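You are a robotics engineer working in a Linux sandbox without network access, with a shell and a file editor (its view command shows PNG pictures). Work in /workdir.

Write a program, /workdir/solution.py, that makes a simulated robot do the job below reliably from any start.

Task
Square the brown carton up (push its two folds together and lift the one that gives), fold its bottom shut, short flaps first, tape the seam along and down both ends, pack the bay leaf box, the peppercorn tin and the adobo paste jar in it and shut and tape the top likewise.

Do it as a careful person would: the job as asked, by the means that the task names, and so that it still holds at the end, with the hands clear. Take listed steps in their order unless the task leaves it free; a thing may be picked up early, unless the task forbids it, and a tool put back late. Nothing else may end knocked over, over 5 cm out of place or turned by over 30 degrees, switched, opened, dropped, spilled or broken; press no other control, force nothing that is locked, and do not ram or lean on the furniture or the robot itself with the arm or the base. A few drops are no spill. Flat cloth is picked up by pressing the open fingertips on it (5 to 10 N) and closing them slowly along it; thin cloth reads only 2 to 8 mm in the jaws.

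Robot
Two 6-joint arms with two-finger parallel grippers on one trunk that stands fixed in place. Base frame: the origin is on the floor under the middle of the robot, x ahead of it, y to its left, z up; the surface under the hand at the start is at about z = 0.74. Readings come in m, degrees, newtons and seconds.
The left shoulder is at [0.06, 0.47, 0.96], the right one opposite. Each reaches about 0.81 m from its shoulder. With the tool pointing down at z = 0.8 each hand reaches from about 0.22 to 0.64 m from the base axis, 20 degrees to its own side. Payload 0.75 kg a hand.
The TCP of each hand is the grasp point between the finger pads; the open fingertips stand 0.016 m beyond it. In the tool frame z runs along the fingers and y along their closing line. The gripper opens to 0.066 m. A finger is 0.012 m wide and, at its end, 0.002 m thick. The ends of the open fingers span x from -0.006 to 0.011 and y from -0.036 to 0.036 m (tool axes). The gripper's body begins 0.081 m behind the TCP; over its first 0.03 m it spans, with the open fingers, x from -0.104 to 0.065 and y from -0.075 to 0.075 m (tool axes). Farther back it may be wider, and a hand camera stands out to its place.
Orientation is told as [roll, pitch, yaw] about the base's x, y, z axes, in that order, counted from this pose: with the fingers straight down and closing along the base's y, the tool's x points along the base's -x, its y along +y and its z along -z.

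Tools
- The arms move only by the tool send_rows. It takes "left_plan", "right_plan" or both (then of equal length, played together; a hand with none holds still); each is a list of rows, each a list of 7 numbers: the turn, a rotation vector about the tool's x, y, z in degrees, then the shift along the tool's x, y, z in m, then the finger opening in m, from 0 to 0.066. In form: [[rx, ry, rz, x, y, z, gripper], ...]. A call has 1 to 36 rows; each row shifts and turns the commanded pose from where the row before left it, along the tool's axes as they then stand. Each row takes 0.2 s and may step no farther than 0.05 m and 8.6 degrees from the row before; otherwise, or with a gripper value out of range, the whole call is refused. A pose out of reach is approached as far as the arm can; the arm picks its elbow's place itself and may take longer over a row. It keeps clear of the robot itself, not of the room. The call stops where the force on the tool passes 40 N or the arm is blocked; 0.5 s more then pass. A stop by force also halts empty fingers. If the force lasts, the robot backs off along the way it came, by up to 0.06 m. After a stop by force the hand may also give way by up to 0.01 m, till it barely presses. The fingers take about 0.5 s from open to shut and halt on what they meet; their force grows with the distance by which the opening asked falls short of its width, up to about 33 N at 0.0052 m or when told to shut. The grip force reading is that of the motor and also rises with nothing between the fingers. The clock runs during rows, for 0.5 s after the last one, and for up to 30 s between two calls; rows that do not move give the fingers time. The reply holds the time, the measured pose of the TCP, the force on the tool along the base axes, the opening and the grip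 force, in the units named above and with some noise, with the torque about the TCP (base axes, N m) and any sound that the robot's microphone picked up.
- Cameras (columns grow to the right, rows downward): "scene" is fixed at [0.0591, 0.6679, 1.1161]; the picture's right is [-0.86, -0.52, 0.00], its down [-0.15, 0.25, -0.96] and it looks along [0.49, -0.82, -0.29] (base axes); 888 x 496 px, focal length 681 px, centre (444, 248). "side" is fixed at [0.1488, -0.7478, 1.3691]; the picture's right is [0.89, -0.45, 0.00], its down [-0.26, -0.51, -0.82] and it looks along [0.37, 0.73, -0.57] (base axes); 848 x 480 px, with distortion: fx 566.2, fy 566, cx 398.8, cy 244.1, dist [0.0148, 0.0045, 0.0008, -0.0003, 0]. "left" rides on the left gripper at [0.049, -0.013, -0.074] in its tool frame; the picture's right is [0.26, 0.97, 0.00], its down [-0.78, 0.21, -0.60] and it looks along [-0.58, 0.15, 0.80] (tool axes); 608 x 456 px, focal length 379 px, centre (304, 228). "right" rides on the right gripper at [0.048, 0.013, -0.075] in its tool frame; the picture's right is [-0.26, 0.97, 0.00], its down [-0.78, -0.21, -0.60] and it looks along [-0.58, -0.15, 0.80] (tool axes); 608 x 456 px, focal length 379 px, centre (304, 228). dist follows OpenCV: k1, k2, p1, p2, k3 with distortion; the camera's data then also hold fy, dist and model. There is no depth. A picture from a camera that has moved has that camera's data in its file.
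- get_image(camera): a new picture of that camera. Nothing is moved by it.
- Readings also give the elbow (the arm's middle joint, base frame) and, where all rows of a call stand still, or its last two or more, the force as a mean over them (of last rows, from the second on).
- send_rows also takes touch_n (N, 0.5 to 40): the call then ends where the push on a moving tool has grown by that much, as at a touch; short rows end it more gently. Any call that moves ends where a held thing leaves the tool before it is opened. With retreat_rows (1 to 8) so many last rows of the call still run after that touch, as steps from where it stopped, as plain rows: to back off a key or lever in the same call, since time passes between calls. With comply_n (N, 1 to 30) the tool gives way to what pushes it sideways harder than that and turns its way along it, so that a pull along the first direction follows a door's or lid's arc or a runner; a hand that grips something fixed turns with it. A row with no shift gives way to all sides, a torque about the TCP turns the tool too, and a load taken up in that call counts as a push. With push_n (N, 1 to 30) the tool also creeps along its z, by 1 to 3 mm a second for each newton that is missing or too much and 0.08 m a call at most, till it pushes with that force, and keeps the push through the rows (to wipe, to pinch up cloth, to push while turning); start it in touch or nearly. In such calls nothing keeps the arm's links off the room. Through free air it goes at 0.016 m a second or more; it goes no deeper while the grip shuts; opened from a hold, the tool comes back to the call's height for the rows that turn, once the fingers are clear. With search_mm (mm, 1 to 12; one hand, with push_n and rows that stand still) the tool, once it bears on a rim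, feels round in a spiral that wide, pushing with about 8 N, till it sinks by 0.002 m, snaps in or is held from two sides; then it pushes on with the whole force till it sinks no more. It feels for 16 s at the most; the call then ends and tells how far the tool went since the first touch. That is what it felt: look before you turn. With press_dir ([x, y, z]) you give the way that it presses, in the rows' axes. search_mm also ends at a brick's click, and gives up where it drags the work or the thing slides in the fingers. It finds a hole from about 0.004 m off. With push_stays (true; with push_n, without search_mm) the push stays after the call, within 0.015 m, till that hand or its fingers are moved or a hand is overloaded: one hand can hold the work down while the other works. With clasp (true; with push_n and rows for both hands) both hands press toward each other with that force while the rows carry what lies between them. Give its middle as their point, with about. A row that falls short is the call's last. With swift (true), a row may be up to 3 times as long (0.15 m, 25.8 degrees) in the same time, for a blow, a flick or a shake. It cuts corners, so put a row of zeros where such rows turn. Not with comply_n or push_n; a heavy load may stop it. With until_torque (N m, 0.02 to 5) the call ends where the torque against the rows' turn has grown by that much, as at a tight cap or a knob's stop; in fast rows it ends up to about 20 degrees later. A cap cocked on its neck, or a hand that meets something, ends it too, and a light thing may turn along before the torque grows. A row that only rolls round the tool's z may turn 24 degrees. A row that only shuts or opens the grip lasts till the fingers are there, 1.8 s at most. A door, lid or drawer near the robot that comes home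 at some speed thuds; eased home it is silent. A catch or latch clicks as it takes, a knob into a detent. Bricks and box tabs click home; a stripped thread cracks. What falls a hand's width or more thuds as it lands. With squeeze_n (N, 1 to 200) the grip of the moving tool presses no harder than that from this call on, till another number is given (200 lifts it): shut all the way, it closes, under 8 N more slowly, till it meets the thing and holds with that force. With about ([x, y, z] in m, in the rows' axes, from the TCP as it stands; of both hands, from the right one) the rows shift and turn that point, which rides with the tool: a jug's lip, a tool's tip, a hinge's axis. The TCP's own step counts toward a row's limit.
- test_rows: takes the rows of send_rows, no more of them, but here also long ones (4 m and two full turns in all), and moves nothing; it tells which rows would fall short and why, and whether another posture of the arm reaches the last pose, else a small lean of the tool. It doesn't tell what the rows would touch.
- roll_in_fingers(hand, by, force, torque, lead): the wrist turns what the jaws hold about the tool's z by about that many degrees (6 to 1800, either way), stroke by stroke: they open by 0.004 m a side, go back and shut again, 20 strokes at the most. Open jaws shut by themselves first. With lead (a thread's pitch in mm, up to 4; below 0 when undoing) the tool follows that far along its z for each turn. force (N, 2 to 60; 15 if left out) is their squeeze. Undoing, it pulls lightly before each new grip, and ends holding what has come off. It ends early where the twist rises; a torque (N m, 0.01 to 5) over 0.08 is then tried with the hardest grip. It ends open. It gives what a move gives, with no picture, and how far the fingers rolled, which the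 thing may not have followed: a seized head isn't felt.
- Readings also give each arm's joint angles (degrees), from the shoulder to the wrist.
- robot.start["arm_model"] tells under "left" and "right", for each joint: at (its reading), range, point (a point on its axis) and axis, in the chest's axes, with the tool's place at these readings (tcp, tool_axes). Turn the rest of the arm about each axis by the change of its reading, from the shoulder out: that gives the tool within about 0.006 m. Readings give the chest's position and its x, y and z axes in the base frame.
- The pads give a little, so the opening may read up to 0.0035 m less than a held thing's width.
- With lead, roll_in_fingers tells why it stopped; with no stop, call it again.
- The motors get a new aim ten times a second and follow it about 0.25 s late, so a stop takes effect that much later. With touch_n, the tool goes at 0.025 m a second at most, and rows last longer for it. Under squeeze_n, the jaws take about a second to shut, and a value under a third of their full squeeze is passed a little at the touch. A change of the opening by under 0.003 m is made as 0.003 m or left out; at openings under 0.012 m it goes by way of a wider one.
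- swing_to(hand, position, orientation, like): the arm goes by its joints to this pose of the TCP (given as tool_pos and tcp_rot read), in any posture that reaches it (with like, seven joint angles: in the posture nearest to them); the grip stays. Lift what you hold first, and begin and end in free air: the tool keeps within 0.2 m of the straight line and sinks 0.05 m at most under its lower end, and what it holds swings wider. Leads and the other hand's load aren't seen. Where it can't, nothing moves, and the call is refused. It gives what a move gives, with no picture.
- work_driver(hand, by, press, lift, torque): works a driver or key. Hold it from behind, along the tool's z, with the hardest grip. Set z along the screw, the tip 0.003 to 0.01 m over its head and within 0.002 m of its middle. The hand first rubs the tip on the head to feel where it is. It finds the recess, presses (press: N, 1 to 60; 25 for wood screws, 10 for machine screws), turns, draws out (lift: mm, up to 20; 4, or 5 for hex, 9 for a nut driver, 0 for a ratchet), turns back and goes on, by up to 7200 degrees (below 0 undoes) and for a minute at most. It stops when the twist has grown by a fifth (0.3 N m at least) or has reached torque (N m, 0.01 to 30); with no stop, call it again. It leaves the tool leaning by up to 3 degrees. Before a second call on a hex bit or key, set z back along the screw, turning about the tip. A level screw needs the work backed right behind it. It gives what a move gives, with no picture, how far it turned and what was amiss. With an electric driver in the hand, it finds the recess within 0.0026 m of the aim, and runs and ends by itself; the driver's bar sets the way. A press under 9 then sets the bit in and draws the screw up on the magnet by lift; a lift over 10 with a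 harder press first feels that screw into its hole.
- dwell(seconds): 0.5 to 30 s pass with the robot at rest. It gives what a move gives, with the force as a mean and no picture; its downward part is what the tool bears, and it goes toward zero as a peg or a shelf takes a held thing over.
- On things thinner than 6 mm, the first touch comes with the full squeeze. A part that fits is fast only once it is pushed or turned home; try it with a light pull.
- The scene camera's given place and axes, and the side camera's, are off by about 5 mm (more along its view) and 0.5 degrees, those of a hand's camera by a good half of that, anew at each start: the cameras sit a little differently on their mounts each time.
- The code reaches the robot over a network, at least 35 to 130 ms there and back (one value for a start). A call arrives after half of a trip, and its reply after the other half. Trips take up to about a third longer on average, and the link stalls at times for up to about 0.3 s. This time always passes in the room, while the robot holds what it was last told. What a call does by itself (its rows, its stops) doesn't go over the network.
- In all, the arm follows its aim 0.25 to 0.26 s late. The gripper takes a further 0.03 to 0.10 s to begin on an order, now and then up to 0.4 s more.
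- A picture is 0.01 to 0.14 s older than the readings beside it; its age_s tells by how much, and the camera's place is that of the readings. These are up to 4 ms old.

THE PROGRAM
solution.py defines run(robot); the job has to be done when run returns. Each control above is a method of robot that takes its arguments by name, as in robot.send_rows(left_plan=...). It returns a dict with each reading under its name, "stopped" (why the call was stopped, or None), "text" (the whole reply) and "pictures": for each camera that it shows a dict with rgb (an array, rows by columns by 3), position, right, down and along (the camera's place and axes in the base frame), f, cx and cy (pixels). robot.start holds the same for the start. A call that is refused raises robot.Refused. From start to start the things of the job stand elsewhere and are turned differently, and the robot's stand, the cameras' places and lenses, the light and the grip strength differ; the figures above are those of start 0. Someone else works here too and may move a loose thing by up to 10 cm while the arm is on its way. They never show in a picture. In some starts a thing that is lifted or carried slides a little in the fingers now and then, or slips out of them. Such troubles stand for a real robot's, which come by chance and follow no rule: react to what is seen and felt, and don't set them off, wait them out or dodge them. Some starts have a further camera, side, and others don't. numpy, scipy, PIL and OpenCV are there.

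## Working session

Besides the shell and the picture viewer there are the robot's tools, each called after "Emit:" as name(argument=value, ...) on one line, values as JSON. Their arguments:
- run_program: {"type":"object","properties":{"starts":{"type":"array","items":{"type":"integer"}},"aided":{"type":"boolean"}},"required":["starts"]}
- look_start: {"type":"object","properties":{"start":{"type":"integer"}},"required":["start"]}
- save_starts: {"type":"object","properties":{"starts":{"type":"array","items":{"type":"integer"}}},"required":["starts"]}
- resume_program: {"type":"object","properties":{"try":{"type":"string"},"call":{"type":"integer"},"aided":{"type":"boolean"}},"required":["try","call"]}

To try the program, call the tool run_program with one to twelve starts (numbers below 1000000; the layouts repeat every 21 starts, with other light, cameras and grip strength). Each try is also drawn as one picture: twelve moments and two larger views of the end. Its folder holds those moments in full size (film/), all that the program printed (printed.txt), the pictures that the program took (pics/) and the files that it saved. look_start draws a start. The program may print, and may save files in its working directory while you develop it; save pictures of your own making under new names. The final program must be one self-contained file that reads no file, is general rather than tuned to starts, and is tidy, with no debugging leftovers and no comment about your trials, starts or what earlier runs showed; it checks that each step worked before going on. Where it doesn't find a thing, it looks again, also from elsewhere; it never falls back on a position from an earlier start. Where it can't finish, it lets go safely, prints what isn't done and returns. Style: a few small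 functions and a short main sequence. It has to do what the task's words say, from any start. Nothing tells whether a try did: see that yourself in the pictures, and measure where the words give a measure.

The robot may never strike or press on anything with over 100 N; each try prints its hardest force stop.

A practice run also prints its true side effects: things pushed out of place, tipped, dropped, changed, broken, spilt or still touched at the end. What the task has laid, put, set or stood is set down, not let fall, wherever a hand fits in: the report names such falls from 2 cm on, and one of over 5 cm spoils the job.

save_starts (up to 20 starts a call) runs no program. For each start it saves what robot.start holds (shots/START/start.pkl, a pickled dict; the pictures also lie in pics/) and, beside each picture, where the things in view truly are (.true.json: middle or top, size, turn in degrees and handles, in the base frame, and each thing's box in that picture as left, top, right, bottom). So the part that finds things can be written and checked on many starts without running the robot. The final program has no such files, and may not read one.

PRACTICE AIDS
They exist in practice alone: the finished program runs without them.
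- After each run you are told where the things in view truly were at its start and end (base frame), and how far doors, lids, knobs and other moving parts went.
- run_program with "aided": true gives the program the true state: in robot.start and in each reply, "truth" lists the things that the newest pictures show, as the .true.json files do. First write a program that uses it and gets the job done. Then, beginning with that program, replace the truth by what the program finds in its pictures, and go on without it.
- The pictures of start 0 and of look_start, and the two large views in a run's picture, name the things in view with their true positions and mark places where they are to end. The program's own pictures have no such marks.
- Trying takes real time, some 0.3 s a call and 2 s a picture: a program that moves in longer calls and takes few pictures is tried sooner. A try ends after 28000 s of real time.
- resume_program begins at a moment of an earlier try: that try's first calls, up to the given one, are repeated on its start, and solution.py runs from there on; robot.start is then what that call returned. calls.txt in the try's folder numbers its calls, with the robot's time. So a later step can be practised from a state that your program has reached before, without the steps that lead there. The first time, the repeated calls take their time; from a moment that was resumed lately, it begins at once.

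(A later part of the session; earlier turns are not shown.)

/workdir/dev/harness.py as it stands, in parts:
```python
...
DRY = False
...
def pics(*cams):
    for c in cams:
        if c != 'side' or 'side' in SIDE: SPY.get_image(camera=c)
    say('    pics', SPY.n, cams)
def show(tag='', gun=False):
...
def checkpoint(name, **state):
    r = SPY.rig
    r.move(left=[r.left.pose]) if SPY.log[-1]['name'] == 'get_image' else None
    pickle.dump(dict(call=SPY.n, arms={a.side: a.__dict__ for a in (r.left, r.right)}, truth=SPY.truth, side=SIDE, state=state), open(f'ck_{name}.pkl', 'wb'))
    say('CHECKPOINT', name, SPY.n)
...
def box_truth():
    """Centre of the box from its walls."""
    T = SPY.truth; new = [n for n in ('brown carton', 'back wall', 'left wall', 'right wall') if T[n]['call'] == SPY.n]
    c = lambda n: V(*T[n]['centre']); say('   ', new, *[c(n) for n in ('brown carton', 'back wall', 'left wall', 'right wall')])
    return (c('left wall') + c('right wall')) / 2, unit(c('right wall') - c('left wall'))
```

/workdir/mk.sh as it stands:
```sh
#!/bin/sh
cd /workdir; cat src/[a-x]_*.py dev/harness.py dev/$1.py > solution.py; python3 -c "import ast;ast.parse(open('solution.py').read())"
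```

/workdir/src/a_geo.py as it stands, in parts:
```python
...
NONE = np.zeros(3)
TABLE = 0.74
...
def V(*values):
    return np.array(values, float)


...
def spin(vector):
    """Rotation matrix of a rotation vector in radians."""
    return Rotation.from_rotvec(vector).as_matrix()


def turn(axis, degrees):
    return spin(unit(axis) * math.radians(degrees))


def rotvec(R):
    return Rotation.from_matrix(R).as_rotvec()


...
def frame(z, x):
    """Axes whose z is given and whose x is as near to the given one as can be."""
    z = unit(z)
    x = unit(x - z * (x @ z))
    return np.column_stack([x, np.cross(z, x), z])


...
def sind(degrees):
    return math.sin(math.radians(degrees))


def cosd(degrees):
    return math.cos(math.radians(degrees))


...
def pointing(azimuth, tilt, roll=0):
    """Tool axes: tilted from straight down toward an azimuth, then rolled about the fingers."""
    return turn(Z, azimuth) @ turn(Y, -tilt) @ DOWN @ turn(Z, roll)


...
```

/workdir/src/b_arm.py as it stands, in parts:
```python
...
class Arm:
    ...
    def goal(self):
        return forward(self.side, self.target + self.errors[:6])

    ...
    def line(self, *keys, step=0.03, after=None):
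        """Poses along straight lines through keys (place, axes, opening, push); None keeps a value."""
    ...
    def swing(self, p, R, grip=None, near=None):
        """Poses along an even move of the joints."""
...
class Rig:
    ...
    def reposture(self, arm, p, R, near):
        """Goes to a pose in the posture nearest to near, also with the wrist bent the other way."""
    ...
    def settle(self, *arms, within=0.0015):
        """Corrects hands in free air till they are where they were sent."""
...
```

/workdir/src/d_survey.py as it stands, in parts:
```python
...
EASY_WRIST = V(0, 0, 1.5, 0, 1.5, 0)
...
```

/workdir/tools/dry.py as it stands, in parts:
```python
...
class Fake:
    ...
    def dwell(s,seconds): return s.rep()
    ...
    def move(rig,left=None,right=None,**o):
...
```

Emit:
resume_program(try="017_start10", call=65, aided=true)

```text
start 10: the program ran to its end; ended at 343 s after 154 calls; force stops 0; side effects: none; picture: runs/027_start10/film.png
truly, at the start (base frame, m): brown carton middle [0.423, -0.038, 0.742], turned -91.0 degrees; bay leaf box middle [0.579, 0.196, 0.762], turned -166.0 degrees; brown carton inside top [0.379, -0.037, 0.818], turned -91.0 degrees; peppercorn tin middle [0.565, 0.275, 0.764], turned -170.0 degrees; adobo paste jar middle [0.55, 0.353, 0.764], turned -170.0 degrees; pink tray middle [0.565, 0.275, 0.747], turned -170.0 degrees; brown carton left bottom flap middle [0.339, -0.001, 0.748], turned to 0.0 degrees (shut 90.0, open 0.0); brown carton front bottom flap middle [0.335, -0.036, 0.742], turned to 0.0 degrees (shut 90.0, open 0.0); brown carton left wall middle [0.424, -0.003, 0.748], turned to 2.0 degrees (shut 90.0, open 0.0); brown carton back bottom flap middle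 [0.332, -0.186, 0.751], turned to 0.0 degrees (shut 90.0, open 0.0); brown carton right bottom flap middle [0.335, -0.221, 0.744], turned to -0.0 degrees (shut 90.0, open 0.0); brown carton back wall middle [0.421, -0.188, 0.751], turned to 178.0 degrees (shut 90.0, open 0.0); brown carton left top flap middle [0.509, -0.004, 0.748], turned to 0.0 degrees (shut 90.0, open 0.0); brown carton right wall middle [0.42, -0.223, 0.744], turned to 2.0 degrees (shut 90.0, open 0.0); brown carton front top flap middle [0.512, -0.039, 0.742], turned to 0.0 degrees (shut 90.0, open 0.0); brown carton back top flap middle [0.51, -0.189, 0.751], turned to 0.0 degrees (shut 90.0, open 0.0)
truly, at the end (base frame, m): brown carton middle [0.462, -0.114, 0.742], turned -97.0 degrees; bay leaf box middle [0.579, 0.196, 0.762], turned -166.0 degrees; peppercorn tin middle [0.565, 0.275, 0.764], turned -170.0 degrees; adobo paste jar middle [0.55, 0.353, 0.764], turned -170.0 degrees; brown carton left wall middle [0.475, -0.007, 0.819], turned to 86.6 degrees (shut 90.0, open 0.0); brown carton right wall middle [0.448, -0.229, 0.818], turned to 86.6 degrees (shut 90.0, open 0.0); brown carton right bottom flap middle [0.364, -0.219, 0.818], turned to -0.0 degrees (shut 90.0, open 0.0); brown carton left bottom flap middle [0.39, 0.003, 0.819], turned to -0.0 degrees (shut 90.0, open 0.0); brown carton left top flap middle [0.559, -0.017, 0.819], turned to -0.0 degrees (shut 90.0, open 0.0); brown carton right top flap middle [0.533, -0.239, 0.818], turned to -0.0 degrees (shut 90.0, open 0.0); brown carton back wall middle [0.461, -0.123, 0.895], turned to 93.4 degrees (shut 90.0, open 0.0); brown carton back bottom flap middle [0.373, -0.112, 0.895], turned to 0.0 degrees (shut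 90.0, open 0.0); brown carton back top flap middle [0.549, -0.133, 0.895], turned to 0.0 degrees (shut 90.0, open 0.0); brown carton front bottom flap middle [0.374, -0.104, 0.742], turned to 0.3 degrees (shut 90.0, open 0.0); brown carton front top flap middle [0.55, -0.124, 0.742], turned to 0.2 degrees (shut 90.0, open 0.0); red tape gun middle [0.456, -0.462, 0.769], turned -9.0 degrees
truly, parts that move: brown carton left bottom flap turns from 90 (shut) to 0 (open) degrees: 0 at the start, 0 to 0 on the way, -0 at the end; brown carton front bottom flap turns from 90 (shut) to 0 (open) degrees: 0 at the start, 0 to 0.3 on the way, 0.3 at the end; brown carton left wall turns from 90 (shut) to 0 (open) degrees: 2 at the start, 2 to 90.9 on the way, 86.6 at the end; brown carton back bottom flap turns from 90 (shut) to 0 (open) degrees: 0 at the start, 0 to 0 on the way, 0 at the end; brown carton right bottom flap turns from 90 (shut) to 0 (open) degrees: -0 at the start, -0 to -0 on the way, -0 at the end; brown carton back wall turns from 90 (shut) to 0 (open) degrees: 178 at the start, 89.1 to 178 on the way, 93.4 at the end; brown carton left top flap turns from 90 (shut) to 0 (open) degrees: 0 at the start, 0 to 0 on the way, -0 at the end; brown carton right wall turns from 90 (shut) to 0 (open) degrees: 2 at the start, 2 to 90.9 on the way, 86.6 at the end
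^^^^^^^^^^^
  File "solution.py", line 203, in row
    q = self.solve(p, R) - self.errors[:6]
        ~~~~~~~~~~^^^^^^
  File "solution.py", line 189, in solve
    raise Trouble(f'the {self.side} hand cannot reach {np.round(p, 3)}')
<run_path>.Trouble: the left hand cannot reach [0.472 0.013 0.838]
```

```bash
cd /workdir; ./lg | grep  "RES\|rror\|Trou\|call" | sed 's/RES //;s/rise//' | tail -n +2 | paste - - - - - -
```

```text
5 -14 0 16/16	5 -7 0 10/11	5 0 0 10/10	5 7 0 7/8	5 14 0 9/9	5 25 0 9/10
15 -14 0 16/16	15 -7 0 12/12	15 0 0 11/11	15 7 0 11/11	15 14 0 11/12	15 25 0 11/12
25 -14 0 0/18	25 -7 0 0/17	25 0 0 0/18	25 7 0 0/18	25 14 0 0/17	25 25 0 0/17
Traceback (most recent call last):	    q = self.solve(p, R) - self.errors[:6]	    raise Trouble(f'the {self.side} hand cannot reach {np.round(p, 3)}')	<run_path>.Trouble: the left hand cannot reach [0.472 0.013 0.838]		
```

```bash
cd /workdir; cat > dev/e8.py <<'E'
RESUME = ('017_start10', 'sq')
HALF = V(0.1135, 0.0507, 0.0785)
FC = 10
def quarter(rig, p0, B0, p1, S1, lift):
    """p0, p1: middle of the clasp at the start and at the end."""
    L, R = rig.left, rig.right; B1 = S1 @ turn(X, -90)
    def hand(s, c, B, gap=0, force=0):
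        u = B[:, 0]
        if s < 0: Rt = frame(u * cosd(32) - Z * sind(32), np.cross(Z, u)); return c - u * (HALF[0] + gap) - Rt @ V(0.002, 0, 0.0165), Rt, 0, force * u
        Rt = frame(-X * cosd(6) + Y * sind(6), Y)
        return c + B @ ((HALF[0] + gap) * X - Rt @ V(0, 0, 0.016)), B @ Rt, 0.06, -force * u
    up = lambda k, h: (k[0] + Z * h, *k[1:])
    both = lambda *a: rig.move(left=L.line(hand(-1, *a), step=0.007), right=R.line(hand(1, *a), step=0.007))
    if R.target[4] > 0:
        rig.move(right=R.line((R.goal[0] + Z * 0.06,)))
        rig.reposture(R, *up(hand(1, p0, B0, 0.08), 0.16)[:2], V(0, 0, 1.5, -1, -1.3, -1))
    rig.move(left=L.swing(*up(hand(-1, p0, B0, 0.04), 0.1)[:3], EASY_WRIST), right=R.line(up(hand(1, p0, B0, 0.04), 0.1)))
    rig.move(left=L.line(hand(-1, p0, B0, 0.02)), right=R.line(hand(1, p0, B0, 0.02))); rig.settle(L, R); show('beside')
    both(p0, B0); both(p0, B0, 0, FC); show('clasp')
    w = rotvec(B1 @ B0.T); hi0, hi1 = V(*p0[:2], TABLE + lift), V(*p1[:2], TABLE + lift)
    path = [(p0 + (hi0 - p0) * t, B0) for t in np.linspace(0, 1, 10)[1:]] + [(hi0 + (hi1 - hi0) * t, spin(w * t) @ B0) for t in np.linspace(0, 1, 19)[1:]]
    for i in range(0, 27, 9):
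        rig.move(left=[hand(-1, c, B, 0, FC) for c, B in path[i:i + 9]], right=[hand(1, c, B, 0, FC) for c, B in path[i:i + 9]]); show('turn')
    both(p1, B1, 0, FC); show('down')
    both(p1, B1); both(p1, B1, 0.025); pics('side'); show('free')
def main(rig, L, R, o, yaw):
    pics('side'); c0, u = box_truth(); B0 = frame(Z, u)
    S = turn(Z, -105); c1 = V(0.42, -0.14, TABLE + 0.126)
    quarter(rig, c0 + Z * 0.018, B0, c1 + S @ V(0, 0.018, 0), S, 0.18)
    c, u = (c1, S[:, 0]) if DRY else box_truth(); S = frame(Z, u); rim = V(*c[:2], TABLE + 0.178); W = lambda a, b, z: rim + S @ V(a, b, z)
    checkpoint('inv', rim=rim, S=S)
E
./mk.sh e8; python3 tools/dry.py 10 v | cut -c1-150 | grep -v "jump [012]$"
```

```text
66 603 r span 0.530 wx 0.42 wz 1.19 79>69 13>13 69>80 34>37 min|j5| 69 jump 5
68 605 l span 0.416 wx 0.42 wz 1.03 114>105 -49>-72 53>55 111>-158 min|j5| 53 jump 7
68 605 r span 0.357 wx 0.41 wz 0.94 120>119 -81>-74 -82>-81 -50>-60 min|j5| 81 jump 4
70 606 l span 0.414 wx 0.43 wz 0.95 105>105 -72>-85 55>50 -158>-141 min|j5| 50 jump 4
70 606 r span 0.381 wx 0.41 wz 0.84 119>113 -74>-70 -81>-83 -60>-72 min|j5| 81 jump 5
   unreachable left [0.4498 0.0396 0.9353] span 0.498
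74 611 r span 0.364 wx 0.38 wz 0.92 116>127 -69>-70 -78>-80 -62>-22 min|j5| 78 jump 5
^^^^^^^^^^^^^^^^^^^^^^
  File "solution.py", line 203, in row
    q = self.solve(p, R) - self.errors[:6]
        ~~~~~~~~~~^^^^^^
  File "solution.py", line 189, in solve
    raise Trouble(f'the {self.side} hand cannot reach {np.round(p, 3)}')
Trouble: the left hand cannot reach [0.45  0.04  0.935]

10 Trouble: the left hand cannot reach [0.45  0.04  0.935] 15.5
```

```bash
cd /workdir; sed -i 's/np.cross(Z, u)); return c - u/np.cross(u, Z)); return c - u/' dev/e8.py; ./mk.sh e8; python3 tools/dry.py 10 v | cut -c1-150 | grep -v "jump [012]$"
```

```text
66 603 r span 0.530 wx 0.42 wz 1.19 79>69 13>13 69>80 34>37 min|j5| 69 jump 5
68 605 l span 0.419 wx 0.43 wz 1.04 114>104 -49>-72 53>55 111>22 min|j5| 53 jump 6
68 605 r span 0.357 wx 0.41 wz 0.94 120>119 -81>-74 -82>-81 -50>-60 min|j5| 81 jump 4
69 606 l span 0.418 wx 0.44 wz 0.95 104>104 -72>-84 55>50 22>39 min|j5| 50 jump 4
69 606 r span 0.381 wx 0.41 wz 0.84 119>113 -74>-70 -81>-83 -60>-72 min|j5| 81 jump 5
73 611 l span 0.502 wx 0.44 wz 1.04 100>79 -75>-64 51>57 21>9 min|j5| 51 jump 3
73 611 r span 0.364 wx 0.38 wz 0.92 116>127 -69>-70 -78>-80 -62>-22 min|j5| 78 jump 5
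74 611 l span 0.567 wx 0.48 wz 1.03 79>53 -64>-61 57>66 9>1 min|j5| 57 jump 3
74 611 r span 0.319 wx 0.35 wz 0.92 127>133 -70>-77 -80>-78 -22>24 min|j5| 78 jump 6
10 CHECKPOINT inv 80 19.800000000000004
```

Emit:
resume_program(try="017_start10", call=65, aided=true)

```text
start 10: the program ran to its end; ended at 155 s after 17 calls; force stops 0; side effects: parcel back is still touched; picture: runs/028_start10/film.png
truly, at the start (base frame, m): brown carton middle [0.423, -0.038, 0.742], turned -91.0 degrees; bay leaf box middle [0.579, 0.196, 0.762], turned -166.0 degrees; brown carton inside top [0.379, -0.037, 0.818], turned -91.0 degrees; peppercorn tin middle [0.565, 0.275, 0.764], turned -170.0 degrees; adobo paste jar middle [0.55, 0.353, 0.764], turned -170.0 degrees; pink tray middle [0.565, 0.275, 0.747], turned -170.0 degrees; brown carton left bottom flap middle [0.339, -0.001, 0.748], turned to 0.0 degrees (shut 90.0, open 0.0); brown carton front bottom flap middle [0.335, -0.036, 0.742], turned to 0.0 degrees (shut 90.0, open 0.0); brown carton left wall middle [0.424, -0.003, 0.748], turned to 2.0 degrees (shut 90.0, open 0.0); brown carton back bottom flap middle [0.332, -0.186, 0.751], turned to 0.0 degrees (shut 90.0, open 0.0); brown carton right bottom flap middle [0.335, -0.221, 0.744], turned to -0.0 degrees (shut 90.0, open 0.0); brown carton back wall middle [0.421, -0.188, 0.751], turned to 178.0 degrees (shut 90.0, open 0.0); brown carton left top flap middle [0.509, -0.004, 0.748], turned to 0.0 degrees (shut 90.0, open 0.0); brown carton right wall middle [0.42, -0.223, 0.744], turned to 2.0 degrees (shut 90.0, open 0.0); brown carton front top flap middle [0.512, -0.039, 0.742], turned to 0.0 degrees (shut 90.0,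 open 0.0); brown carton back top flap middle [0.51, -0.189, 0.751], turned to 0.0 degrees (shut 90.0, open 0.0)
truly, at the end (base frame, m): brown carton middle [0.425, 0.017, 0.747], turned -95.0 degrees; bay leaf box middle [0.579, 0.196, 0.762], turned -166.0 degrees; peppercorn tin middle [0.565, 0.275, 0.764], turned -170.0 degrees; adobo paste jar middle [0.55, 0.353, 0.764], turned -170.0 degrees; brown carton back wall middle [0.439, 0.011, 0.899], turned to 91.7 degrees (shut 90.0, open 0.0); brown carton back top flap middle [0.527, 0.004, 0.891], turned to 1.0 degrees (shut 90.0, open 0.0); brown carton back bottom flap middle [0.351, 0.019, 0.908], turned to 0.0 degrees (shut 90.0, open 0.0); brown carton right wall middle [0.423, -0.097, 0.823], turned to 88.3 degrees (shut 90.0, open 0.0); brown carton right top flap middle [0.507, -0.105, 0.815], turned to -0.2 degrees (shut 90.0, open 0.0); brown carton right bottom flap middle [0.339, -0.09, 0.831], turned to -0.0 degrees (shut 90.0, open 0.0); brown carton left wall middle [0.442, 0.125, 0.823], turned to 88.3 degrees (shut 90.0, open 0.0); brown carton left top flap middle [0.526, 0.118, 0.815], turned to 0.2 degrees (shut 90.0, open 0.0); brown carton front top flap middle [0.514, 0.009, 0.742], turned to 5.4 degrees (shut 90.0, open 0.0); red tape gun middle [0.456, -0.462, 0.769], turned -9.0 degrees; brown carton left bottom flap middle [0.357, 0.132, 0.831], turned to -0.0 degrees (shut 90.0, open 0.0); brown carton front bottom flap middle [0.337, 0.024, 0.755], turned to 0.0 degrees (shut 90.0, open 0.0)
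truly, parts that move: brown carton left bottom flap turns from 90 (shut) to 0 (open) degrees: 0 at the start, 0 to 0 on the way, -0 at the end; brown carton front bottom flap turns from 90 (shut) to 0 (open) degrees: 0 at the start, 0 to 0 on the way, 0 at the end; brown carton left wall turns from 90 (shut) to 0 (open) degrees: 2 at the start, 2 to 89.8 on the way, 88.3 at the end; brown carton back bottom flap turns from 90 (shut) to 0 (open) degrees: 0 at the start, 0 to 0 on the way, 0 at the end; brown carton right bottom flap turns from 90 (shut) to 0 (open) degrees: -0 at the start, -0 to -0 on the way, -0 at the end; brown carton back wall turns from 90 (shut) to 0 (open) degrees: 178 at the start, 90.2 to 178 on the way, 91.7 at the end; brown carton left top flap turns from 90 (shut) to 0 (open) degrees: 0 at the start, 0 to 0.2 on the way, 0.2 at the end; brown carton right wall turns from 90 (shut) to 0 (open) degrees: 2 at the start, 2 to 89.8 on the way, 88.3 at the end
```

```bash
cd /workdir; ./lg; ./last 1 1 848
```

```text
runs/028_start10
    pics 66 ('side',)
    ['brown carton', 'back wall', 'left wall', 'right wall'] [ 0.432 -0.024  0.742] [ 0.432 -0.033  0.895] [0.433 0.083 0.819] [ 0.432 -0.14   0.818]
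[72] beside t=140 l:e-1/1/1 F7/-4/-6 r:e0/0/-1 F-6/-2/6 o60 w 86.6 b -0/-0/0/0 t -0/-0/0/0 432/-24/742 -90/0
[74] clasp t=142 l:e3/-0/-0 F-8/14/4 r:e1/1/-2 F-5/-11/5 o60 w 89.8 b -0/-0/0/0 t -0/-0/0/0 434/-31/742 -91/0
[75] turn t=144 l:e-17/-19/2 F1/-1/-6 r:e-16/16/-1 F8/2/-8 o60 w 77.7 b -0/-0/0/0 t -0/-0/0/0 425/16/742 -95/0
[76] turn t=147 l:e-23/-21/-0 F-9/6/2 r:e-11/14/1 F7/2/-8 o60 w 77.7 b -0/-0/0/0 t -0/-0/0/0 425/16/742 -95/0
[77] turn t=149 l:e-31/-26/0 F-12/10/-0 r:e-7/12/-1 F7/1/-8 o60 w 77.7 b -0/-0/0/0 t -0/-0/0/0 425/16/742 -95/0
[78] down t=151 l:e-34/-42/45 F2/-6/24 r:e-6/11/1 F-6/-1/6 o60 w 70.8 b -0/-0/0/0 t -0/-0/0/1 425/16/742 -95/0
    pics 81 ('side',)
[81] free t=154 l:e-12/-23/53 F3/-6/25 r:e-4/0/-4 F6/0/-9 o60 w 88.2 b -0/-0/0/0 t 0/-0/5/1 425/17/747 -95/5
    ['brown carton', 'back wall', 'left wall', 'right wall'] [0.425 0.017 0.747] [0.439 0.011 0.899] [0.442 0.125 0.823] [ 0.423 -0.098  0.823]
CHECKPOINT inv 82
```

```bash
cd /workdir; sed -i 's/u \* cosd(32) - Z \* sind(32)/u * cosd(14) - Z * sind(14)/' dev/e8.py; sed -i "s/show('turn')/show('turn'); assert DRY or SPY.truth['brown carton']['centre'][2] > 0.76/" dev/e8.py; ./mk.sh e8; python3 tools/dry.py 10 | tail -1
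```

```text
10 CHECKPOINT inv 80 19.800000000000004
```

Emit:
resume_program(try="017_start10", call=65, aided=true)

```text
start 10: the program ran to its end; ended at 155 s after 17 calls; force stops 0; side effects: none; picture: runs/029_start10/film.png
truly, at the start (base frame, m): brown carton middle [0.423, -0.038, 0.742], turned -91.0 degrees; bay leaf box middle [0.579, 0.196, 0.762], turned -166.0 degrees; brown carton inside top [0.379, -0.037, 0.818], turned -91.0 degrees; peppercorn tin middle [0.565, 0.275, 0.764], turned -170.0 degrees; adobo paste jar middle [0.55, 0.353, 0.764], turned -170.0 degrees; pink tray middle [0.565, 0.275, 0.747], turned -170.0 degrees; brown carton left bottom flap middle [0.339, -0.001, 0.748], turned to 0.0 degrees (shut 90.0, open 0.0); brown carton front bottom flap middle [0.335, -0.036, 0.742], turned to 0.0 degrees (shut 90.0, open 0.0); brown carton left wall middle [0.424, -0.003, 0.748], turned to 2.0 degrees (shut 90.0, open 0.0); brown carton back bottom flap middle [0.332, -0.186, 0.751], turned to 0.0 degrees (shut 90.0, open 0.0); brown carton right bottom flap middle [0.335, -0.221, 0.744], turned to -0.0 degrees (shut 90.0, open 0.0); brown carton back wall middle [0.421, -0.188, 0.751], turned to 178.0 degrees (shut 90.0, open 0.0); brown carton left top flap middle [0.509, -0.004, 0.748], turned to 0.0 degrees (shut 90.0, open 0.0); brown carton right wall middle [0.42, -0.223, 0.744], turned to 2.0 degrees (shut 90.0, open 0.0); brown carton front top flap middle [0.512, -0.039, 0.742], turned to 0.0 degrees (shut 90.0, open 0.0); brown carton back top flap middle [0.51, -0.189, 0.751], turned to 0.0 degrees (shut 90.0, open 0.0)
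truly, at the end (base frame, m): brown carton middle [0.345, -0.122, 0.866], turned -105.0 degrees; bay leaf box middle [0.579, 0.196, 0.762], turned -166.0 degrees; brown carton inside top [0.419, -0.142, 0.911], turned -105.0 degrees; peppercorn tin middle [0.565, 0.275, 0.764], turned -170.0 degrees; adobo paste jar middle [0.55, 0.353, 0.764], turned -170.0 degrees; brown carton right wall middle [0.39, -0.252, 0.866], turned to 88.6 degrees (shut 90.0, open 0.0); brown carton left wall middle [0.448, -0.035, 0.866], turned to 88.6 degrees (shut 90.0, open 0.0); brown carton left bottom flap middle [0.448, -0.035, 0.951], turned to -0.0 degrees (shut 90.0, open 0.0); brown carton right top flap middle [0.39, -0.252, 0.782], turned to -0.0 degrees (shut 90.0, open 0.0); brown carton right bottom flap middle [0.39, -0.252, 0.951], turned to -0.0 degrees (shut 90.0, open 0.0); brown carton left top flap middle [0.448, -0.035, 0.782], turned to -0.0 degrees (shut 90.0, open 0.0); brown carton back wall middle [0.493, -0.165, 0.866], turned to 91.4 degrees (shut 90.0, open 0.0); brown carton back bottom flap middle [0.493, -0.165, 0.955], turned to 0.0 degrees (shut 90.0, open 0.0); brown carton back top flap middle [0.493, -0.165, 0.778], turned to 0.2 degrees (shut 90.0, open 0.0); brown carton front top flap middle [0.345, -0.122, 0.778], turned to 0.1 degrees (shut 90.0, open 0.0); brown carton front bottom flap middle [0.345, -0.122, 0.955], turned to 0.0 degrees (shut 90.0, open 0.0)
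truly, parts that move: brown carton left bottom flap turns from 90 (shut) to 0 (open) degrees: 0 at the start, 0 to 0 on the way, -0 at the end; brown carton front bottom flap turns from 90 (shut) to 0 (open) degrees: 0 at the start, 0 to 0 on the way, 0 at the end; brown carton left wall turns from 90 (shut) to 0 (open) degrees: 2 at the start, 2 to 90.3 on the way, 88.6 at the end; brown carton back bottom flap turns from 90 (shut) to 0 (open) degrees: 0 at the start, 0 to 0 on the way, 0 at the end; brown carton right bottom flap turns from 90 (shut) to 0 (open) degrees: -0 at the start, -0 to -0 on the way, -0 at the end; brown carton back wall turns from 90 (shut) to 0 (open) degrees: 178 at the start, 89.7 to 178 on the way, 91.4 at the end; brown carton left top flap turns from 90 (shut) to 0 (open) degrees: 0 at the start, 0 to 0 on the way, -0 at the end; brown carton right wall turns from 90 (shut) to 0 (open) degrees: 2 at the start, 2 to 90.3 on the way, 88.6 at the end
```

```bash
cd /workdir; ./lg; ./last 1 1 848
```

```text
runs/029_start10
    pics 66 ('side',)
    ['brown carton', 'back wall', 'left wall', 'right wall'] [ 0.432 -0.024  0.742] [ 0.432 -0.033  0.895] [0.433 0.083 0.819] [ 0.432 -0.14   0.818]
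[72] beside t=140 l:e0/-0/1 F-1/1/-7 r:e0/1/-1 F-6/-2/6 o60 w 86.6 b -0/-0/0/0 t -0/-0/0/0 432/-24/742 -90/0
[74] clasp t=142 l:e3/-0/0 F-7/14/5 r:e1/1/-2 F-5/-11/4 o60 w 89.8 b -0/-0/0/0 t -0/-0/0/0 434/-31/742 -91/0
[75] turn t=144 l:e-0/0/-2 F8/4/-7 r:e-3/2/-2 F8/-5/-9 o60 w 89.6 b -0/-0/0/0 t -0/-0/0/0 431/-31/824 -91/1
[76] turn t=147 l:e0/0/-1 F-7/14/2 r:e-3/2/-1 F6/-4/-10 o60 w 89.8 b -0/-0/0/0 t -0/-0/0/0 366/-76/851 -98/45
[77] turn t=149 l:e1/-1/-0 F-10/15/3 r:e-2/1/-3 F5/-6/-8 o60 w 90.3 b -0/-0/0/0 t -0/-0/0/0 342/-122/919 -105/90
[78] down t=151 l:e1/-2/3 F-8/18/4 r:e1/-0/1 F-9/-9/7 o60 w 88.6 b -0/-0/0/0 t -0/-0/0/0 344/-122/869 -104/90
    pics 81 ('side',)
[81] free t=154 l:e1/-0/0 F14/-10/-9 r:e-4/0/-4 F6/0/-9 o60 w 88.6 b -0/-0/0/0 t -0/-0/0/0 345/-122/866 -105/90
    ['brown carton', 'back wall', 'left wall', 'right wall'] [ 0.345 -0.122  0.866] [ 0.493 -0.165  0.866] [ 0.448 -0.035  0.866] [ 0.39  -0.252  0.866]
CHECKPOINT inv 82
```

```bash
cd /workdir; cat > dev/e7.py <<'E'
RESUME = ('029_start10', 'inv')
def live(h):
    if DRY: return V(0.419, -0.1435, TABLE + h), turn(Z, -105)
    g = lambda n: V(*SPY.truth[n]['centre']); c = (g('left wall') + g('right wall')) / 2
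    return V(*c[:2], TABLE + h), frame(Z, g('right wall') - g('left wall'))
def main(rig, L, R, rim, S):
    pics('side'); rim, S = live(0.177); W = lambda a, b, z: rim + S @ V(a, b, z)
    def short(s, an, r=0.055, t=55):
        Rt = frame(-s * X * sind(t) - Z * cosd(t), -Z if t > 5 else s * X) if s > 0 else S.T @ pointing(-85, 55)
        tip = V(s * (0.11 - r * sind(an) + 0.0035 * cosd(an)), 0, -0.0037 + r * cosd(an) + 0.0035 * sind(an))
        return W(*tip) - S @ Rt @ V(0.002, 0, 0.016), S @ Rt, 0, NONE
    rig.move(left=L.line((L.goal[0] + Z * 0.06,)), right=R.line((R.goal[0] + Z * 0.08 + S[:, 0] * 0.03,)))
    rig.move(left=L.swing(*short(-1, -35)[:3]), right=R.line(short(1, -35)))
    for top in (30, 60, 90):
        rig.move(left=L.line(*[short(-1, a) for a in range(-10, top + 1, 5)]), right=R.line(*[short(1, a) for a in range(-10, top + 1, 5)])); show(f'short {top}')
        rig.move(left=L.line(*[short(-1, a) for a in range(top, -11, -5)]), right=R.line(*[short(1, a) for a in range(top, -11, -5)])); show('back')
    pics('side')
    rig.move(left=L.line((L.goal[0] - S[:, 0] * 0.1,)), right=R.line((R.goal[0] + Z * 0.12,)))
    rim, S = live(0.177)
    def deep(s, an, r=0.05, f=0):
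        Rt = frame(-Z, Y) if 0 else pointing(20, 0) ; Rt = S @ frame(-Z, X * 0 - Y)
        return W(s * (0.11 - r * sind(an) + 0.0035 * cosd(an)), 0, -0.0037 + r * cosd(an) + 0.0035 * sind(an)) - Rt @ V(0.002, 0, 0.016), Rt, 0, NONE
    rig.reposture(R, deep(1, 90)[0] + Z * 0.15, deep(1, 90)[1], EASY_WRIST)
    for s, tops in ((1, (100, 115, 130)), (-1, (125,))):
        rig.move(right=R.line((deep(s, 90)[0] + Z * 0.1, deep(s, 90)[1], 0)))
        for top in tops:
            k = deep(s, top)
            rig.move(right=R.line((V(*k[0][:2], rim[2] + 0.07),), k, step=0.008)); show(f'deep {s} {top}')
            rig.move(right=R.line((V(*k[0][:2], rim[2] + 0.1),), step=0.008)); show('back')
    pics('side'); SPY.dwell(seconds=25); show('later')
    checkpoint('short', rim=rim, S=S)
E
./mk.sh e7; python3 tools/dry.py 10 v | cut -c1-150 | grep -v "jump [012]$"
```

```text
83 600 l span 0.546 wx 0.53 wz 0.95 62>63 -85>-83 70>70 27>21 min|j5| 70 jump 3
83 600 r span 0.288 wx 0.34 wz 0.92 133>136 -80>-88 -81>-82 14>29 min|j5| 81 jump 6
84 601 l span 0.543 wx 0.44 wz 0.99 63>80 -83>-61 70>43 21>84 min|j5| 43 jump 5
84 601 r span 0.302 wx 0.34 wz 0.99 136>131 -88>-111 -82>-56 29>65 min|j5| 56 jump 9
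85 603 l span 0.526 wx 0.43 wz 1.09 80>71 -61>-55 43>41 84>73 min|j5| 41 jump 5
85 603 r span 0.327 wx 0.34 wz 1.09 131>126 -111>-108 -56>-49 65>71 min|j5| 49 jump 4
92 606 l span 0.501 wx 0.44 wz 1.09 76>87 -58>-62 43>50 78>91 min|j5| 43 jump 4
92 606 r span 0.380 wx 0.34 wz 1.12 129>114 -111>-124 -54>-66 69>95 min|j5| 54 jump 7
94 613 r span 0.529 wx 0.41 wz 1.23 64>75 0>-0 100>90 53>53 min|j5| 90 jump 6
   unreachable right [ 0.4365 -0.0861  1.0328] span 0.603
101 613 r span 0.581 wx 0.41 wz 1.22 80>44 -0>-0 86>101 52>59 min|j5| 86 jump 12
^^^^^^^^^^^^^^^^^^
  File "solution.py", line 203, in row
    q = self.solve(p, R) - self.errors[:6]
        ~~~~~~~~~~^^^^^^
  File "solution.py", line 189, in solve
    raise Trouble(f'the {self.side} hand cannot reach {np.round(p, 3)}')
Trouble: the right hand cannot reach [ 0.436 -0.086  1.033]

10 Trouble: the right hand cannot reach [ 0.436 -0.086  1.033] 47.199999999999996
```

```bash
cd /workdir; sed -i 's/Rt = frame(-Z, Y) if 0 else pointing(20, 0) ; Rt = S @ frame(-Z, X \* 0 - Y)/Rt = pointing(75, 22 if s < 0 else 0)/' dev/e7.py; ./mk.sh e7; python3 tools/dry.py 10 | tail -1
```

```text
10 CHECKPOINT short 106 56.099999999999994
```

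Emit:
resume_program(try="029_start10", call=82, aided=true)

```text
start 10: the program ran to its end; ended at 243 s after 24 calls; force stops 0; side effects: none; picture: runs/030_start10/film.png
truly, at the start (base frame, m): brown carton middle [0.423, -0.038, 0.742], turned -91.0 degrees; bay leaf box middle [0.579, 0.196, 0.762], turned -166.0 degrees; brown carton inside top [0.379, -0.037, 0.818], turned -91.0 degrees; peppercorn tin middle [0.565, 0.275, 0.764], turned -170.0 degrees; adobo paste jar middle [0.55, 0.353, 0.764], turned -170.0 degrees; pink tray middle [0.565, 0.275, 0.747], turned -170.0 degrees; brown carton left bottom flap middle [0.339, -0.001, 0.748], turned to 0.0 degrees (shut 90.0, open 0.0); brown carton front bottom flap middle [0.335, -0.036, 0.742], turned to 0.0 degrees (shut 90.0, open 0.0); brown carton left wall middle [0.424, -0.003, 0.748], turned to 2.0 degrees (shut 90.0, open 0.0); brown carton back bottom flap middle [0.332, -0.186, 0.751], turned to 0.0 degrees (shut 90.0, open 0.0); brown carton right bottom flap middle [0.335, -0.221, 0.744], turned to -0.0 degrees (shut 90.0, open 0.0); brown carton back wall middle [0.421, -0.188, 0.751], turned to 178.0 degrees (shut 90.0, open 0.0); brown carton left top flap middle [0.509, -0.004, 0.748], turned to 0.0 degrees (shut 90.0, open 0.0); brown carton right wall middle [0.42, -0.223, 0.744], turned to 2.0 degrees (shut 90.0, open 0.0); brown carton front top flap middle [0.512, -0.039, 0.742], turned to 0.0 degrees (shut 90.0, open 0.0); brown carton back top flap middle [0.51, -0.189, 0.751], turned to 0.0 degrees (shut 90.0, open 0.0)
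truly, at the end (base frame, m): brown carton middle [0.306, -0.197, 0.866], turned -50.0 degrees; bay leaf box middle [0.579, 0.196, 0.762], turned -166.0 degrees; brown carton inside top [0.365, -0.148, 0.911], turned -50.0 degrees; peppercorn tin middle [0.565, 0.275, 0.764], turned -170.0 degrees; adobo paste jar middle [0.55, 0.353, 0.764], turned -170.0 degrees; brown carton left bottom flap middle [0.3, -0.07, 0.951], turned to -1.5 degrees (shut 90.0, open 0.0); brown carton front bottom flap middle [0.313, -0.191, 0.954], turned to 13.8 degrees (shut 90.0, open 0.0); brown carton back bottom flap middle [0.437, -0.118, 0.955], turned to 1.1 degrees (shut 90.0, open 0.0); brown carton left wall middle [0.301, -0.071, 0.866], turned to 81.1 degrees (shut 90.0, open 0.0); brown carton right bottom flap middle [0.443, -0.244, 0.951], turned to -0.5 degrees (shut 90.0, open 0.0); brown carton back wall middle [0.438, -0.117, 0.866], turned to 98.9 degrees (shut 90.0, open 0.0); brown carton right wall middle [0.443, -0.243, 0.866], turned to 81.1 degrees (shut 90.0, open 0.0); brown carton left top flap middle [0.301, -0.07, 0.781], turned to -1.0 degrees (shut 90.0, open 0.0); brown carton front top flap middle [0.309, -0.194, 0.778], turned to 5.9 degrees (shut 90.0, open 0.0); brown carton back top flap middle [0.438, -0.117, 0.778], turned to -0.1 degrees (shut 90.0, open 0.0); brown carton right top flap middle [0.443, -0.243, 0.781], turned to -0.1 degrees (shut 90.0, open 0.0)
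truly, parts that move: brown carton left bottom flap turns from 90 (shut) to 0 (open) degrees: 0 at the start, -1.5 to 4.5 on the way, -1.5 at the end; brown carton front bottom flap turns from 90 (shut) to 0 (open) degrees: 0 at the start, -1.3 to 13.8 on the way, 13.8 at the end; brown carton left wall turns from 90 (shut) to 0 (open) degrees: 2 at the start, 2 to 90.3 on the way, 81.1 at the end; brown carton back bottom flap turns from 90 (shut) to 0 (open) degrees: 0 at the start, -1 to 1.2 on the way, 1.1 at the end; brown carton right bottom flap turns from 90 (shut) to 0 (open) degrees: -0 at the start, -0.5 to 4 on the way, -0.5 at the end; brown carton back wall turns from 90 (shut) to 0 (open) degrees: 178 at the start, 89.7 to 178 on the way, 98.9 at the end; brown carton left top flap turns from 90 (shut) to 0 (open) degrees: 0 at the start, -1 to 0 on the way, -1 at the end; brown carton right wall turns from 90 (shut) to 0 (open) degrees: 2 at the start, 2 to 90.3 on the way, 81.1 at the end
```

```bash
cd /workdir; ./lg; ./last 2 2 600
```

```text
runs/030_start10
    pics 83 ('side',)
[86] short 30 t=162 l:e5/3/2 F-8/9/-0 r:e-1/-1/-3 F-8/-4/0 w 51.5 b 4/4/-1/-1 t -0/-0/0/0 340/-109/866 -77/90
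[87] back t=164 l:e1/1/1 F10/-11/-3 r:e-2/1/-2 F9/3/-2 w 63.7 b 2/2/-1/-1 t -0/-0/0/0 338/-124/866 -80/90
[88] short 60 t=168 l:e8/5/3 F-8/10/1 r:e1/-2/-1 F-8/-4/3 w 38.0 b 2/2/-1/-1 t -0/-0/-0/0 354/-113/866 -65/90
[89] back t=171 l:e1/0/2 F10/-10/-3 r:e-1/-1/-2 F9/3/-1 w 64.0 b 1/1/-1/-1 t -0/-0/-0/0 329/-180/874 -62/92
[90] short 90 t=176 l:e9/3/6 F-1/3/3 r:e2/-2/0 F2/-0/5 w 43.0 b 1/0/-1/1 t -0/-0/-1/1 320/-128/866 -43/90
[91] back t=181 l:e0/0/1 F11/-11/-3 r:e-2/-1/-2 F9/2/-2 w 68.7 b 1/0/-1/1 t -0/-0/-0/1 307/-187/866 -49/90
    pics 92 ('side',)
[96] deep 1 100 t=191 l:e0/2/4 F6/-5/-3 r:e-2/1/-2 F1/2/4 w 68.9 b 1/0/-1/1 t -0/-0/-0/1 307/-187/866 -49/90
[97] back t=194 l:e0/2/4 F6/-4/-2 r:e-3/0/-3 F1/1/-5 w 68.9 b 1/0/-1/1 t -0/-0/-0/1 307/-187/866 -49/90
[98] deep 1 115 t=197 l:e-0/2/5 F5/-3/-3 r:e3/3/3 F5/3/14 w 68.9 b 1/0/-1/1 t -0/-0/-1/2 308/-186/867 -49/90
[99] back t=201 l:e-0/2/5 F4/-3/-2 r:e-1/-1/-4 F0/-0/-6 w 69.0 b 1/-0/-1/1 t -0/-0/0/1 307/-187/866 -49/90
[100] deep 1 130 t=204 l:e-0/2/6 F4/-3/-2 r:e7/1/14 F3/2/21 w 72.0 b 1/-0/-1/1 t -0/-0/-2/3 311/-190/870 -49/89
[101] back t=208 l:e-1/2/6 F3/-2/-2 r:e0/-2/-4 F1/1/-6 w 72.7 b 1/-0/-1/1 t 0/-0/0/1 311/-194/866 -50/90
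[103] deep -1 125 t=214 l:e-1/2/7 F3/-1/-2 r:e11/7/30 F4/0/35 w 73.0 b -1/-0/13/1 t 0/-0/3/-0 310/-193/866 -51/90
[104] back t=217 l:e-1/2/7 F3/-2/-2 r:e2/-2/-4 F1/1/-6 w 81.1 b -2/-0/14/1 t -1/-0/6/-0 306/-197/866 -50/90
    pics 105 ('side',)
[106] later t=243 l:e-1/2/7 F3/-2/-2 r:e2/-2/-4 F1/1/-6 w 81.1 b -2/-0/14/1 t -1/-0/6/-0 306/-197/866 -50/90
CHECKPOINT short 106
```

```bash
cd /workdir; cat > dev/e7.py <<'E'
RESUME = ('029_start10', 'inv')
def live(h):
    if DRY: return V(0.419, -0.1435, TABLE + h), turn(Z, -105)
    g = lambda n: V(*SPY.truth[n]['centre']); c = (g('left wall') + g('right wall')) / 2
    return V(*c[:2], TABLE + h), frame(Z, g('right wall') - g('left wall'))
def main(rig, L, R, rim, S):
    pics('side'); rim, S = live(0.177); W = lambda a, b, z: rim + S @ V(a, b, z)
    def short(s, an, r=0.055):
        t = np.clip(85 - an, 20 if s > 0 else 50, 82)
        Rt = frame(-s * X * sind(t) - Z * cosd(t), -Z) if s > 0 else pointing(np.interp(an, (20, 50), (10, 25)), t)
        tip = V(s * (0.1115 - r * sind(an) + 0.002 * cosd(an)), 0, -0.0037 + r * cosd(an) + 0.002 * sind(an) - max(0, an) / 90 * 0.002)
        return W(*tip) - S @ Rt @ V(0.002, 0, 0.016), S @ Rt, 0.05 if s > 0 else 0, NONE
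    rig.move(left=L.line((L.goal[0] + Z * 0.06,)), right=R.line((R.goal[0] + Z * 0.08 + S[:, 0] * 0.01,)))
    rig.move(left=L.swing(*short(-1, -20)[:3]), right=R.line(short(1, -20))); rig.settle(L, R); show('ready')
    last = -20
    for top in (0, 10, 20, 30, 45, 60, 75, 90):
        rig.move(left=L.line(*[short(-1, a) for a in range(last, top + 1, 5)]), right=R.line(*[short(1, a) for a in range(last, top + 1, 5)])); show(f'short {top}'); last = top
        if top == 45: pics('side')
    rig.move(left=L.line(*[short(-1, a) for a in range(top, -11, -5)]), right=R.line(*[short(1, a) for a in range(top, -11, -5)])); show('back')
    pics('side')
    rig.move(left=L.line((L.goal[0] - S[:, 0] * 0.06,)), right=R.line((R.goal[0] + Z * 0.08,)))
    rim, S = live(0.177); checkpoint('short', rim=rim, S=S)
    def deep(s, an, r=0.05, f=0):
        Rt = pointing(75, 22 if s < 0 else 0)
        return W(s * (0.11 - r * sind(an) + 0.0035 * cosd(an)), 0, -0.0037 + r * cosd(an) + 0.0035 * sind(an)) - Rt @ V(0.002, 0, 0.016), Rt, 0, NONE
    if not DRY and SPY.truth['right bottom flap']['now'] < 25: return
    rig.reposture(R, deep(1, 90)[0] + Z * 0.15, deep(1, 90)[1], EASY_WRIST)
    for s, tops in ((1, (100, 115, 130)), (-1, (125,))):
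        rig.move(right=R.line((deep(s, 90)[0] + Z * 0.1, deep(s, 90)[1], 0)))
        for top in tops:
            k = deep(s, top, 0.04)
            rig.move(right=R.line((V(*k[0][:2], rim[2] + 0.07),), k, step=0.008)); show(f'deep {s} {top}')
            rig.move(right=R.line((V(*k[0][:2], rim[2] + 0.1),), step=0.008)); show('back')
    pics('side'); SPY.dwell(seconds=25); show('later')
    checkpoint('deep', rim=rim, S=S)
E
./mk.sh e7; python3 tools/dry.py 10 v | cut -c1-150 | grep -v "jump [0123]$"
```

```text
83 601 r span 0.289 wx 0.34 wz 0.92 133>135 -80>-84 -81>-80 14>29 min|j5| 80 jump 6
84 602 l span 0.543 wx 0.47 wz 0.98 63>82 -83>-98 70>62 21>121 min|j5| 62 jump 8
84 602 r span 0.278 wx 0.33 wz 0.98 135>138 -84>-83 -80>-76 29>33 min|j5| 76 jump 4
86 605 l span 0.511 wx 0.46 wz 1.00 79>76 -99>-89 60>55 120>111 min|j5| 55 jump 7
86 605 r span 0.287 wx 0.33 wz 1.00 137>135 -80>-85 -74>-66 34>42 min|j5| 66 jump 6
87 605 l span 0.527 wx 0.46 wz 1.03 76>70 -89>-73 55>52 111>95 min|j5| 52 jump 8
87 605 r span 0.304 wx 0.34 wz 1.03 135>131 -85>-94 -66>-56 42>55 min|j5| 56 jump 7
88 605 l span 0.536 wx 0.44 wz 1.06 70>67 -73>-55 52>47 95>76 min|j5| 47 jump 10
88 605 r span 0.326 wx 0.34 wz 1.06 131>126 -94>-108 -56>-49 55>71 min|j5| 49 jump 8
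89 605 l span 0.544 wx 0.42 wz 1.09 67>66 -55>-43 47>41 76>60 min|j5| 41 jump 11
89 605 r span 0.365 wx 0.35 wz 1.09 126>117 -108>-134 -49>-46 71>99 min|j5| 46 jump 9
91 605 r span 0.406 wx 0.36 wz 1.12 117>107 -134>-157 -46>-52 99>122 min|j5| 46 jump 9
92 605 r span 0.420 wx 0.38 wz 1.13 107>104 -157>-163 -52>-54 122>128 min|j5| 52 jump 6
94 607 l span 0.544 wx 0.41 wz 1.00 67>81 -44>-98 34>61 60>121 min|j5| 34 jump 11
94 607 r span 0.420 wx 0.33 wz 1.00 105>137 -163>-82 -51>-75 127>34 min|j5| 46 jump 9
96 609 r span 0.297 wx 0.33 wz 1.03 137>133 -82>-87 -75>-73 34>53 min|j5| 73 jump 6
98 617 r span 0.529 wx 0.40 wz 1.23 64>75 0>-0 100>90 -37>-37 min|j5| 90 jump 6
10 CHECKPOINT deep 110 48.6
```

Emit:
resume_program(try="029_start10", call=82, aided=true)

```text
start 10: the program ran to its end; ended at 178 s after 17 calls; force stops 0; side effects: none; picture: runs/031_start10/film.png
truly, at the start (base frame, m): brown carton middle [0.423, -0.038, 0.742], turned -91.0 degrees; bay leaf box middle [0.579, 0.196, 0.762], turned -166.0 degrees; brown carton inside top [0.379, -0.037, 0.818], turned -91.0 degrees; peppercorn tin middle [0.565, 0.275, 0.764], turned -170.0 degrees; adobo paste jar middle [0.55, 0.353, 0.764], turned -170.0 degrees; pink tray middle [0.565, 0.275, 0.747], turned -170.0 degrees; brown carton left bottom flap middle [0.339, -0.001, 0.748], turned to 0.0 degrees (shut 90.0, open 0.0); brown carton front bottom flap middle [0.335, -0.036, 0.742], turned to 0.0 degrees (shut 90.0, open 0.0); brown carton left wall middle [0.424, -0.003, 0.748], turned to 2.0 degrees (shut 90.0, open 0.0); brown carton back bottom flap middle [0.332, -0.186, 0.751], turned to 0.0 degrees (shut 90.0, open 0.0); brown carton right bottom flap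 middle [0.335, -0.221, 0.744], turned to -0.0 degrees (shut 90.0, open 0.0); brown carton back wall middle [0.421, -0.188, 0.751], turned to 178.0 degrees (shut 90.0, open 0.0); brown carton left top flap middle [0.509, -0.004, 0.748], turned to 0.0 degrees (shut 90.0, open 0.0); brown carton right wall middle [0.42, -0.223, 0.744], turned to 2.0 degrees (shut 90.0, open 0.0); brown carton front top flap middle [0.512, -0.039, 0.742], turned to 0.0 degrees (shut 90.0, open 0.0); brown carton back top flap middle [0.51, -0.189, 0.751], turned to 0.0 degrees (shut 90.0, open 0.0)
truly, at the end (base frame, m): brown carton middle [0.383, -0.193, 0.866], turned -38.0 degrees; bay leaf box middle [0.579, 0.196, 0.762], turned -166.0 degrees; brown carton inside top [0.431, -0.133, 0.911], turned -38.0 degrees; peppercorn tin middle [0.565, 0.275, 0.764], turned -170.0 degrees; adobo paste jar middle [0.55, 0.353, 0.764], turned -170.0 degrees; brown carton front bottom flap middle [0.383, -0.193, 0.955], turned to 0.0 degrees (shut 90.0, open 0.0); brown carton left bottom flap middle [0.368, -0.097, 0.951], turned to 1.5 degrees (shut 90.0, open 0.0); brown carton back bottom flap middle [0.527, -0.139, 0.955], turned to -1.3 degrees (shut 90.0, open 0.0); brown carton right bottom flap middle [0.541, -0.236, 0.951], turned to 1.4 degrees (shut 90.0, open 0.0); brown carton left wall middle [0.368, -0.096, 0.866], turned to 58.3 degrees (shut 90.0, open 0.0); brown carton back wall middle [0.526, -0.139, 0.866], turned to 121.7 degrees (shut 90.0, open 0.0); brown carton right wall middle [0.542, -0.236, 0.866], turned to 58.3 degrees (shut 90.0, open 0.0); brown carton left top flap middle [0.368, -0.096, 0.782], turned to -0.0 degrees (shut 90.0, open 0.0); brown carton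 back top flap middle [0.527, -0.139, 0.778], turned to -0.1 degrees (shut 90.0, open 0.0); brown carton front top flap middle [0.383, -0.193, 0.778], turned to -0.0 degrees (shut 90.0, open 0.0); brown carton right top flap middle [0.541, -0.237, 0.782], turned to -0.0 degrees (shut 90.0, open 0.0)
truly, parts that move: brown carton left bottom flap turns from 90 (shut) to 0 (open) degrees: 0 at the start, 0 to 10.5 on the way, 1.5 at the end; brown carton front bottom flap turns from 90 (shut) to 0 (open) degrees: 0 at the start, -2 to 0 on the way, 0 at the end; brown carton left wall turns from 90 (shut) to 0 (open) degrees: 2 at the start, 2 to 88.6 on the way, 58.3 at the end; brown carton back bottom flap turns from 90 (shut) to 0 (open) degrees: 0 at the start, -3 to 0 on the way, -1.3 at the end; brown carton right bottom flap turns from 90 (shut) to 0 (open) degrees: -0 at the start, -0 to 12.5 on the way, 1.4 at the end; brown carton back wall turns from 90 (shut) to 0 (open) degrees: 178 at the start, 91.4 to 178 on the way, 121.7 at the end; brown carton left top flap turns from 90 (shut) to 0 (open) degrees: 0 at the start, 0 to 0 on the way, -0 at the end; brown carton right wall turns from 90 (shut) to 0 (open) degrees: 2 at the start, 2 to 88.6 on the way, 58.3 at the end
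```

```bash
cd /workdir; ./lg; ./last 2 2 600
```

```text
runs/031_start10
    pics 83 ('side',)
[87] ready t=161 l:e-0/0/-1 F11/-7/-5 r:e1/0/-0 F9/-3/-6 o50 w 88.6 b -0/-0/0/0 t -0/-0/0/0 345/-122/866 -105/90
[88] short 0 t=162 l:e1/1/5 F-8/8/3 r:e1/0/0 F-1/-2/-4 o50 w 87.8 b 0/-0/0/0 t -0/-0/0/0 345/-123/866 -105/90
[89] short 10 t=164 l:e7/4/1 F3/0/-6 r:e2/-2/-0 F-2/-3/-4 o50 w 87.8 b 6/7/0/0 t -0/-0/0/0 346/-123/867 -105/90
[90] short 20 t=165 l:e13/10/2 F4/2/-4 r:e4/-6/-1 F-1/-4/-5 o50 w 87.4 b 10/12/0/0 t -0/-0/0/1 348/-123/866 -104/90
[91] short 30 t=166 l:e4/3/3 F2/-1/-1 r:e1/-2/-1 F-1/-2/-5 o50 w 53.3 b 3/3/-1/-1 t -0/-0/0/1 338/-121/866 -69/90
[92] short 45 t=168 l:e6/4/9 F11/-10/1 r:e1/-2/-3 F-8/-5/-1 o50 w 43.5 b 4/3/-1/-2 t -0/-0/0/1 351/-118/866 -63/90
    pics 93 ('side',)
[94] short 60 t=169 l:e8/3/9 F-9/12/3 r:e-0/-2/-1 F-8/-5/-2 o50 w 37.3 b 4/2/-2/-3 t -0/-0/0/0 361/-124/866 -56/90
[95] short 75 t=170 l:e7/3/3 F-4/8/2 r:e3/-2/1 F-1/-2/3 o50 w 31.4 b 3/3/-1/-1 t -0/-0/-0/-0 365/-121/866 -53/90
[96] short 90 t=172 l:e7/3/4 F1/-1/4 r:e2/-2/-1 F2/-1/5 o50 w 29.7 b 2/3/-1/-1 t -0/-0/-0/-0 367/-124/866 -50/90
[97] back t=176 l:e-0/0/-2 F8/-7/-3 r:e-0/-0/-0 F3/1/1 o50 w 58.3 b 2/1/0/-1 t -0/-0/-0/-0 383/-193/866 -38/90
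    pics 98 ('side',)
CHECKPOINT short 99
```

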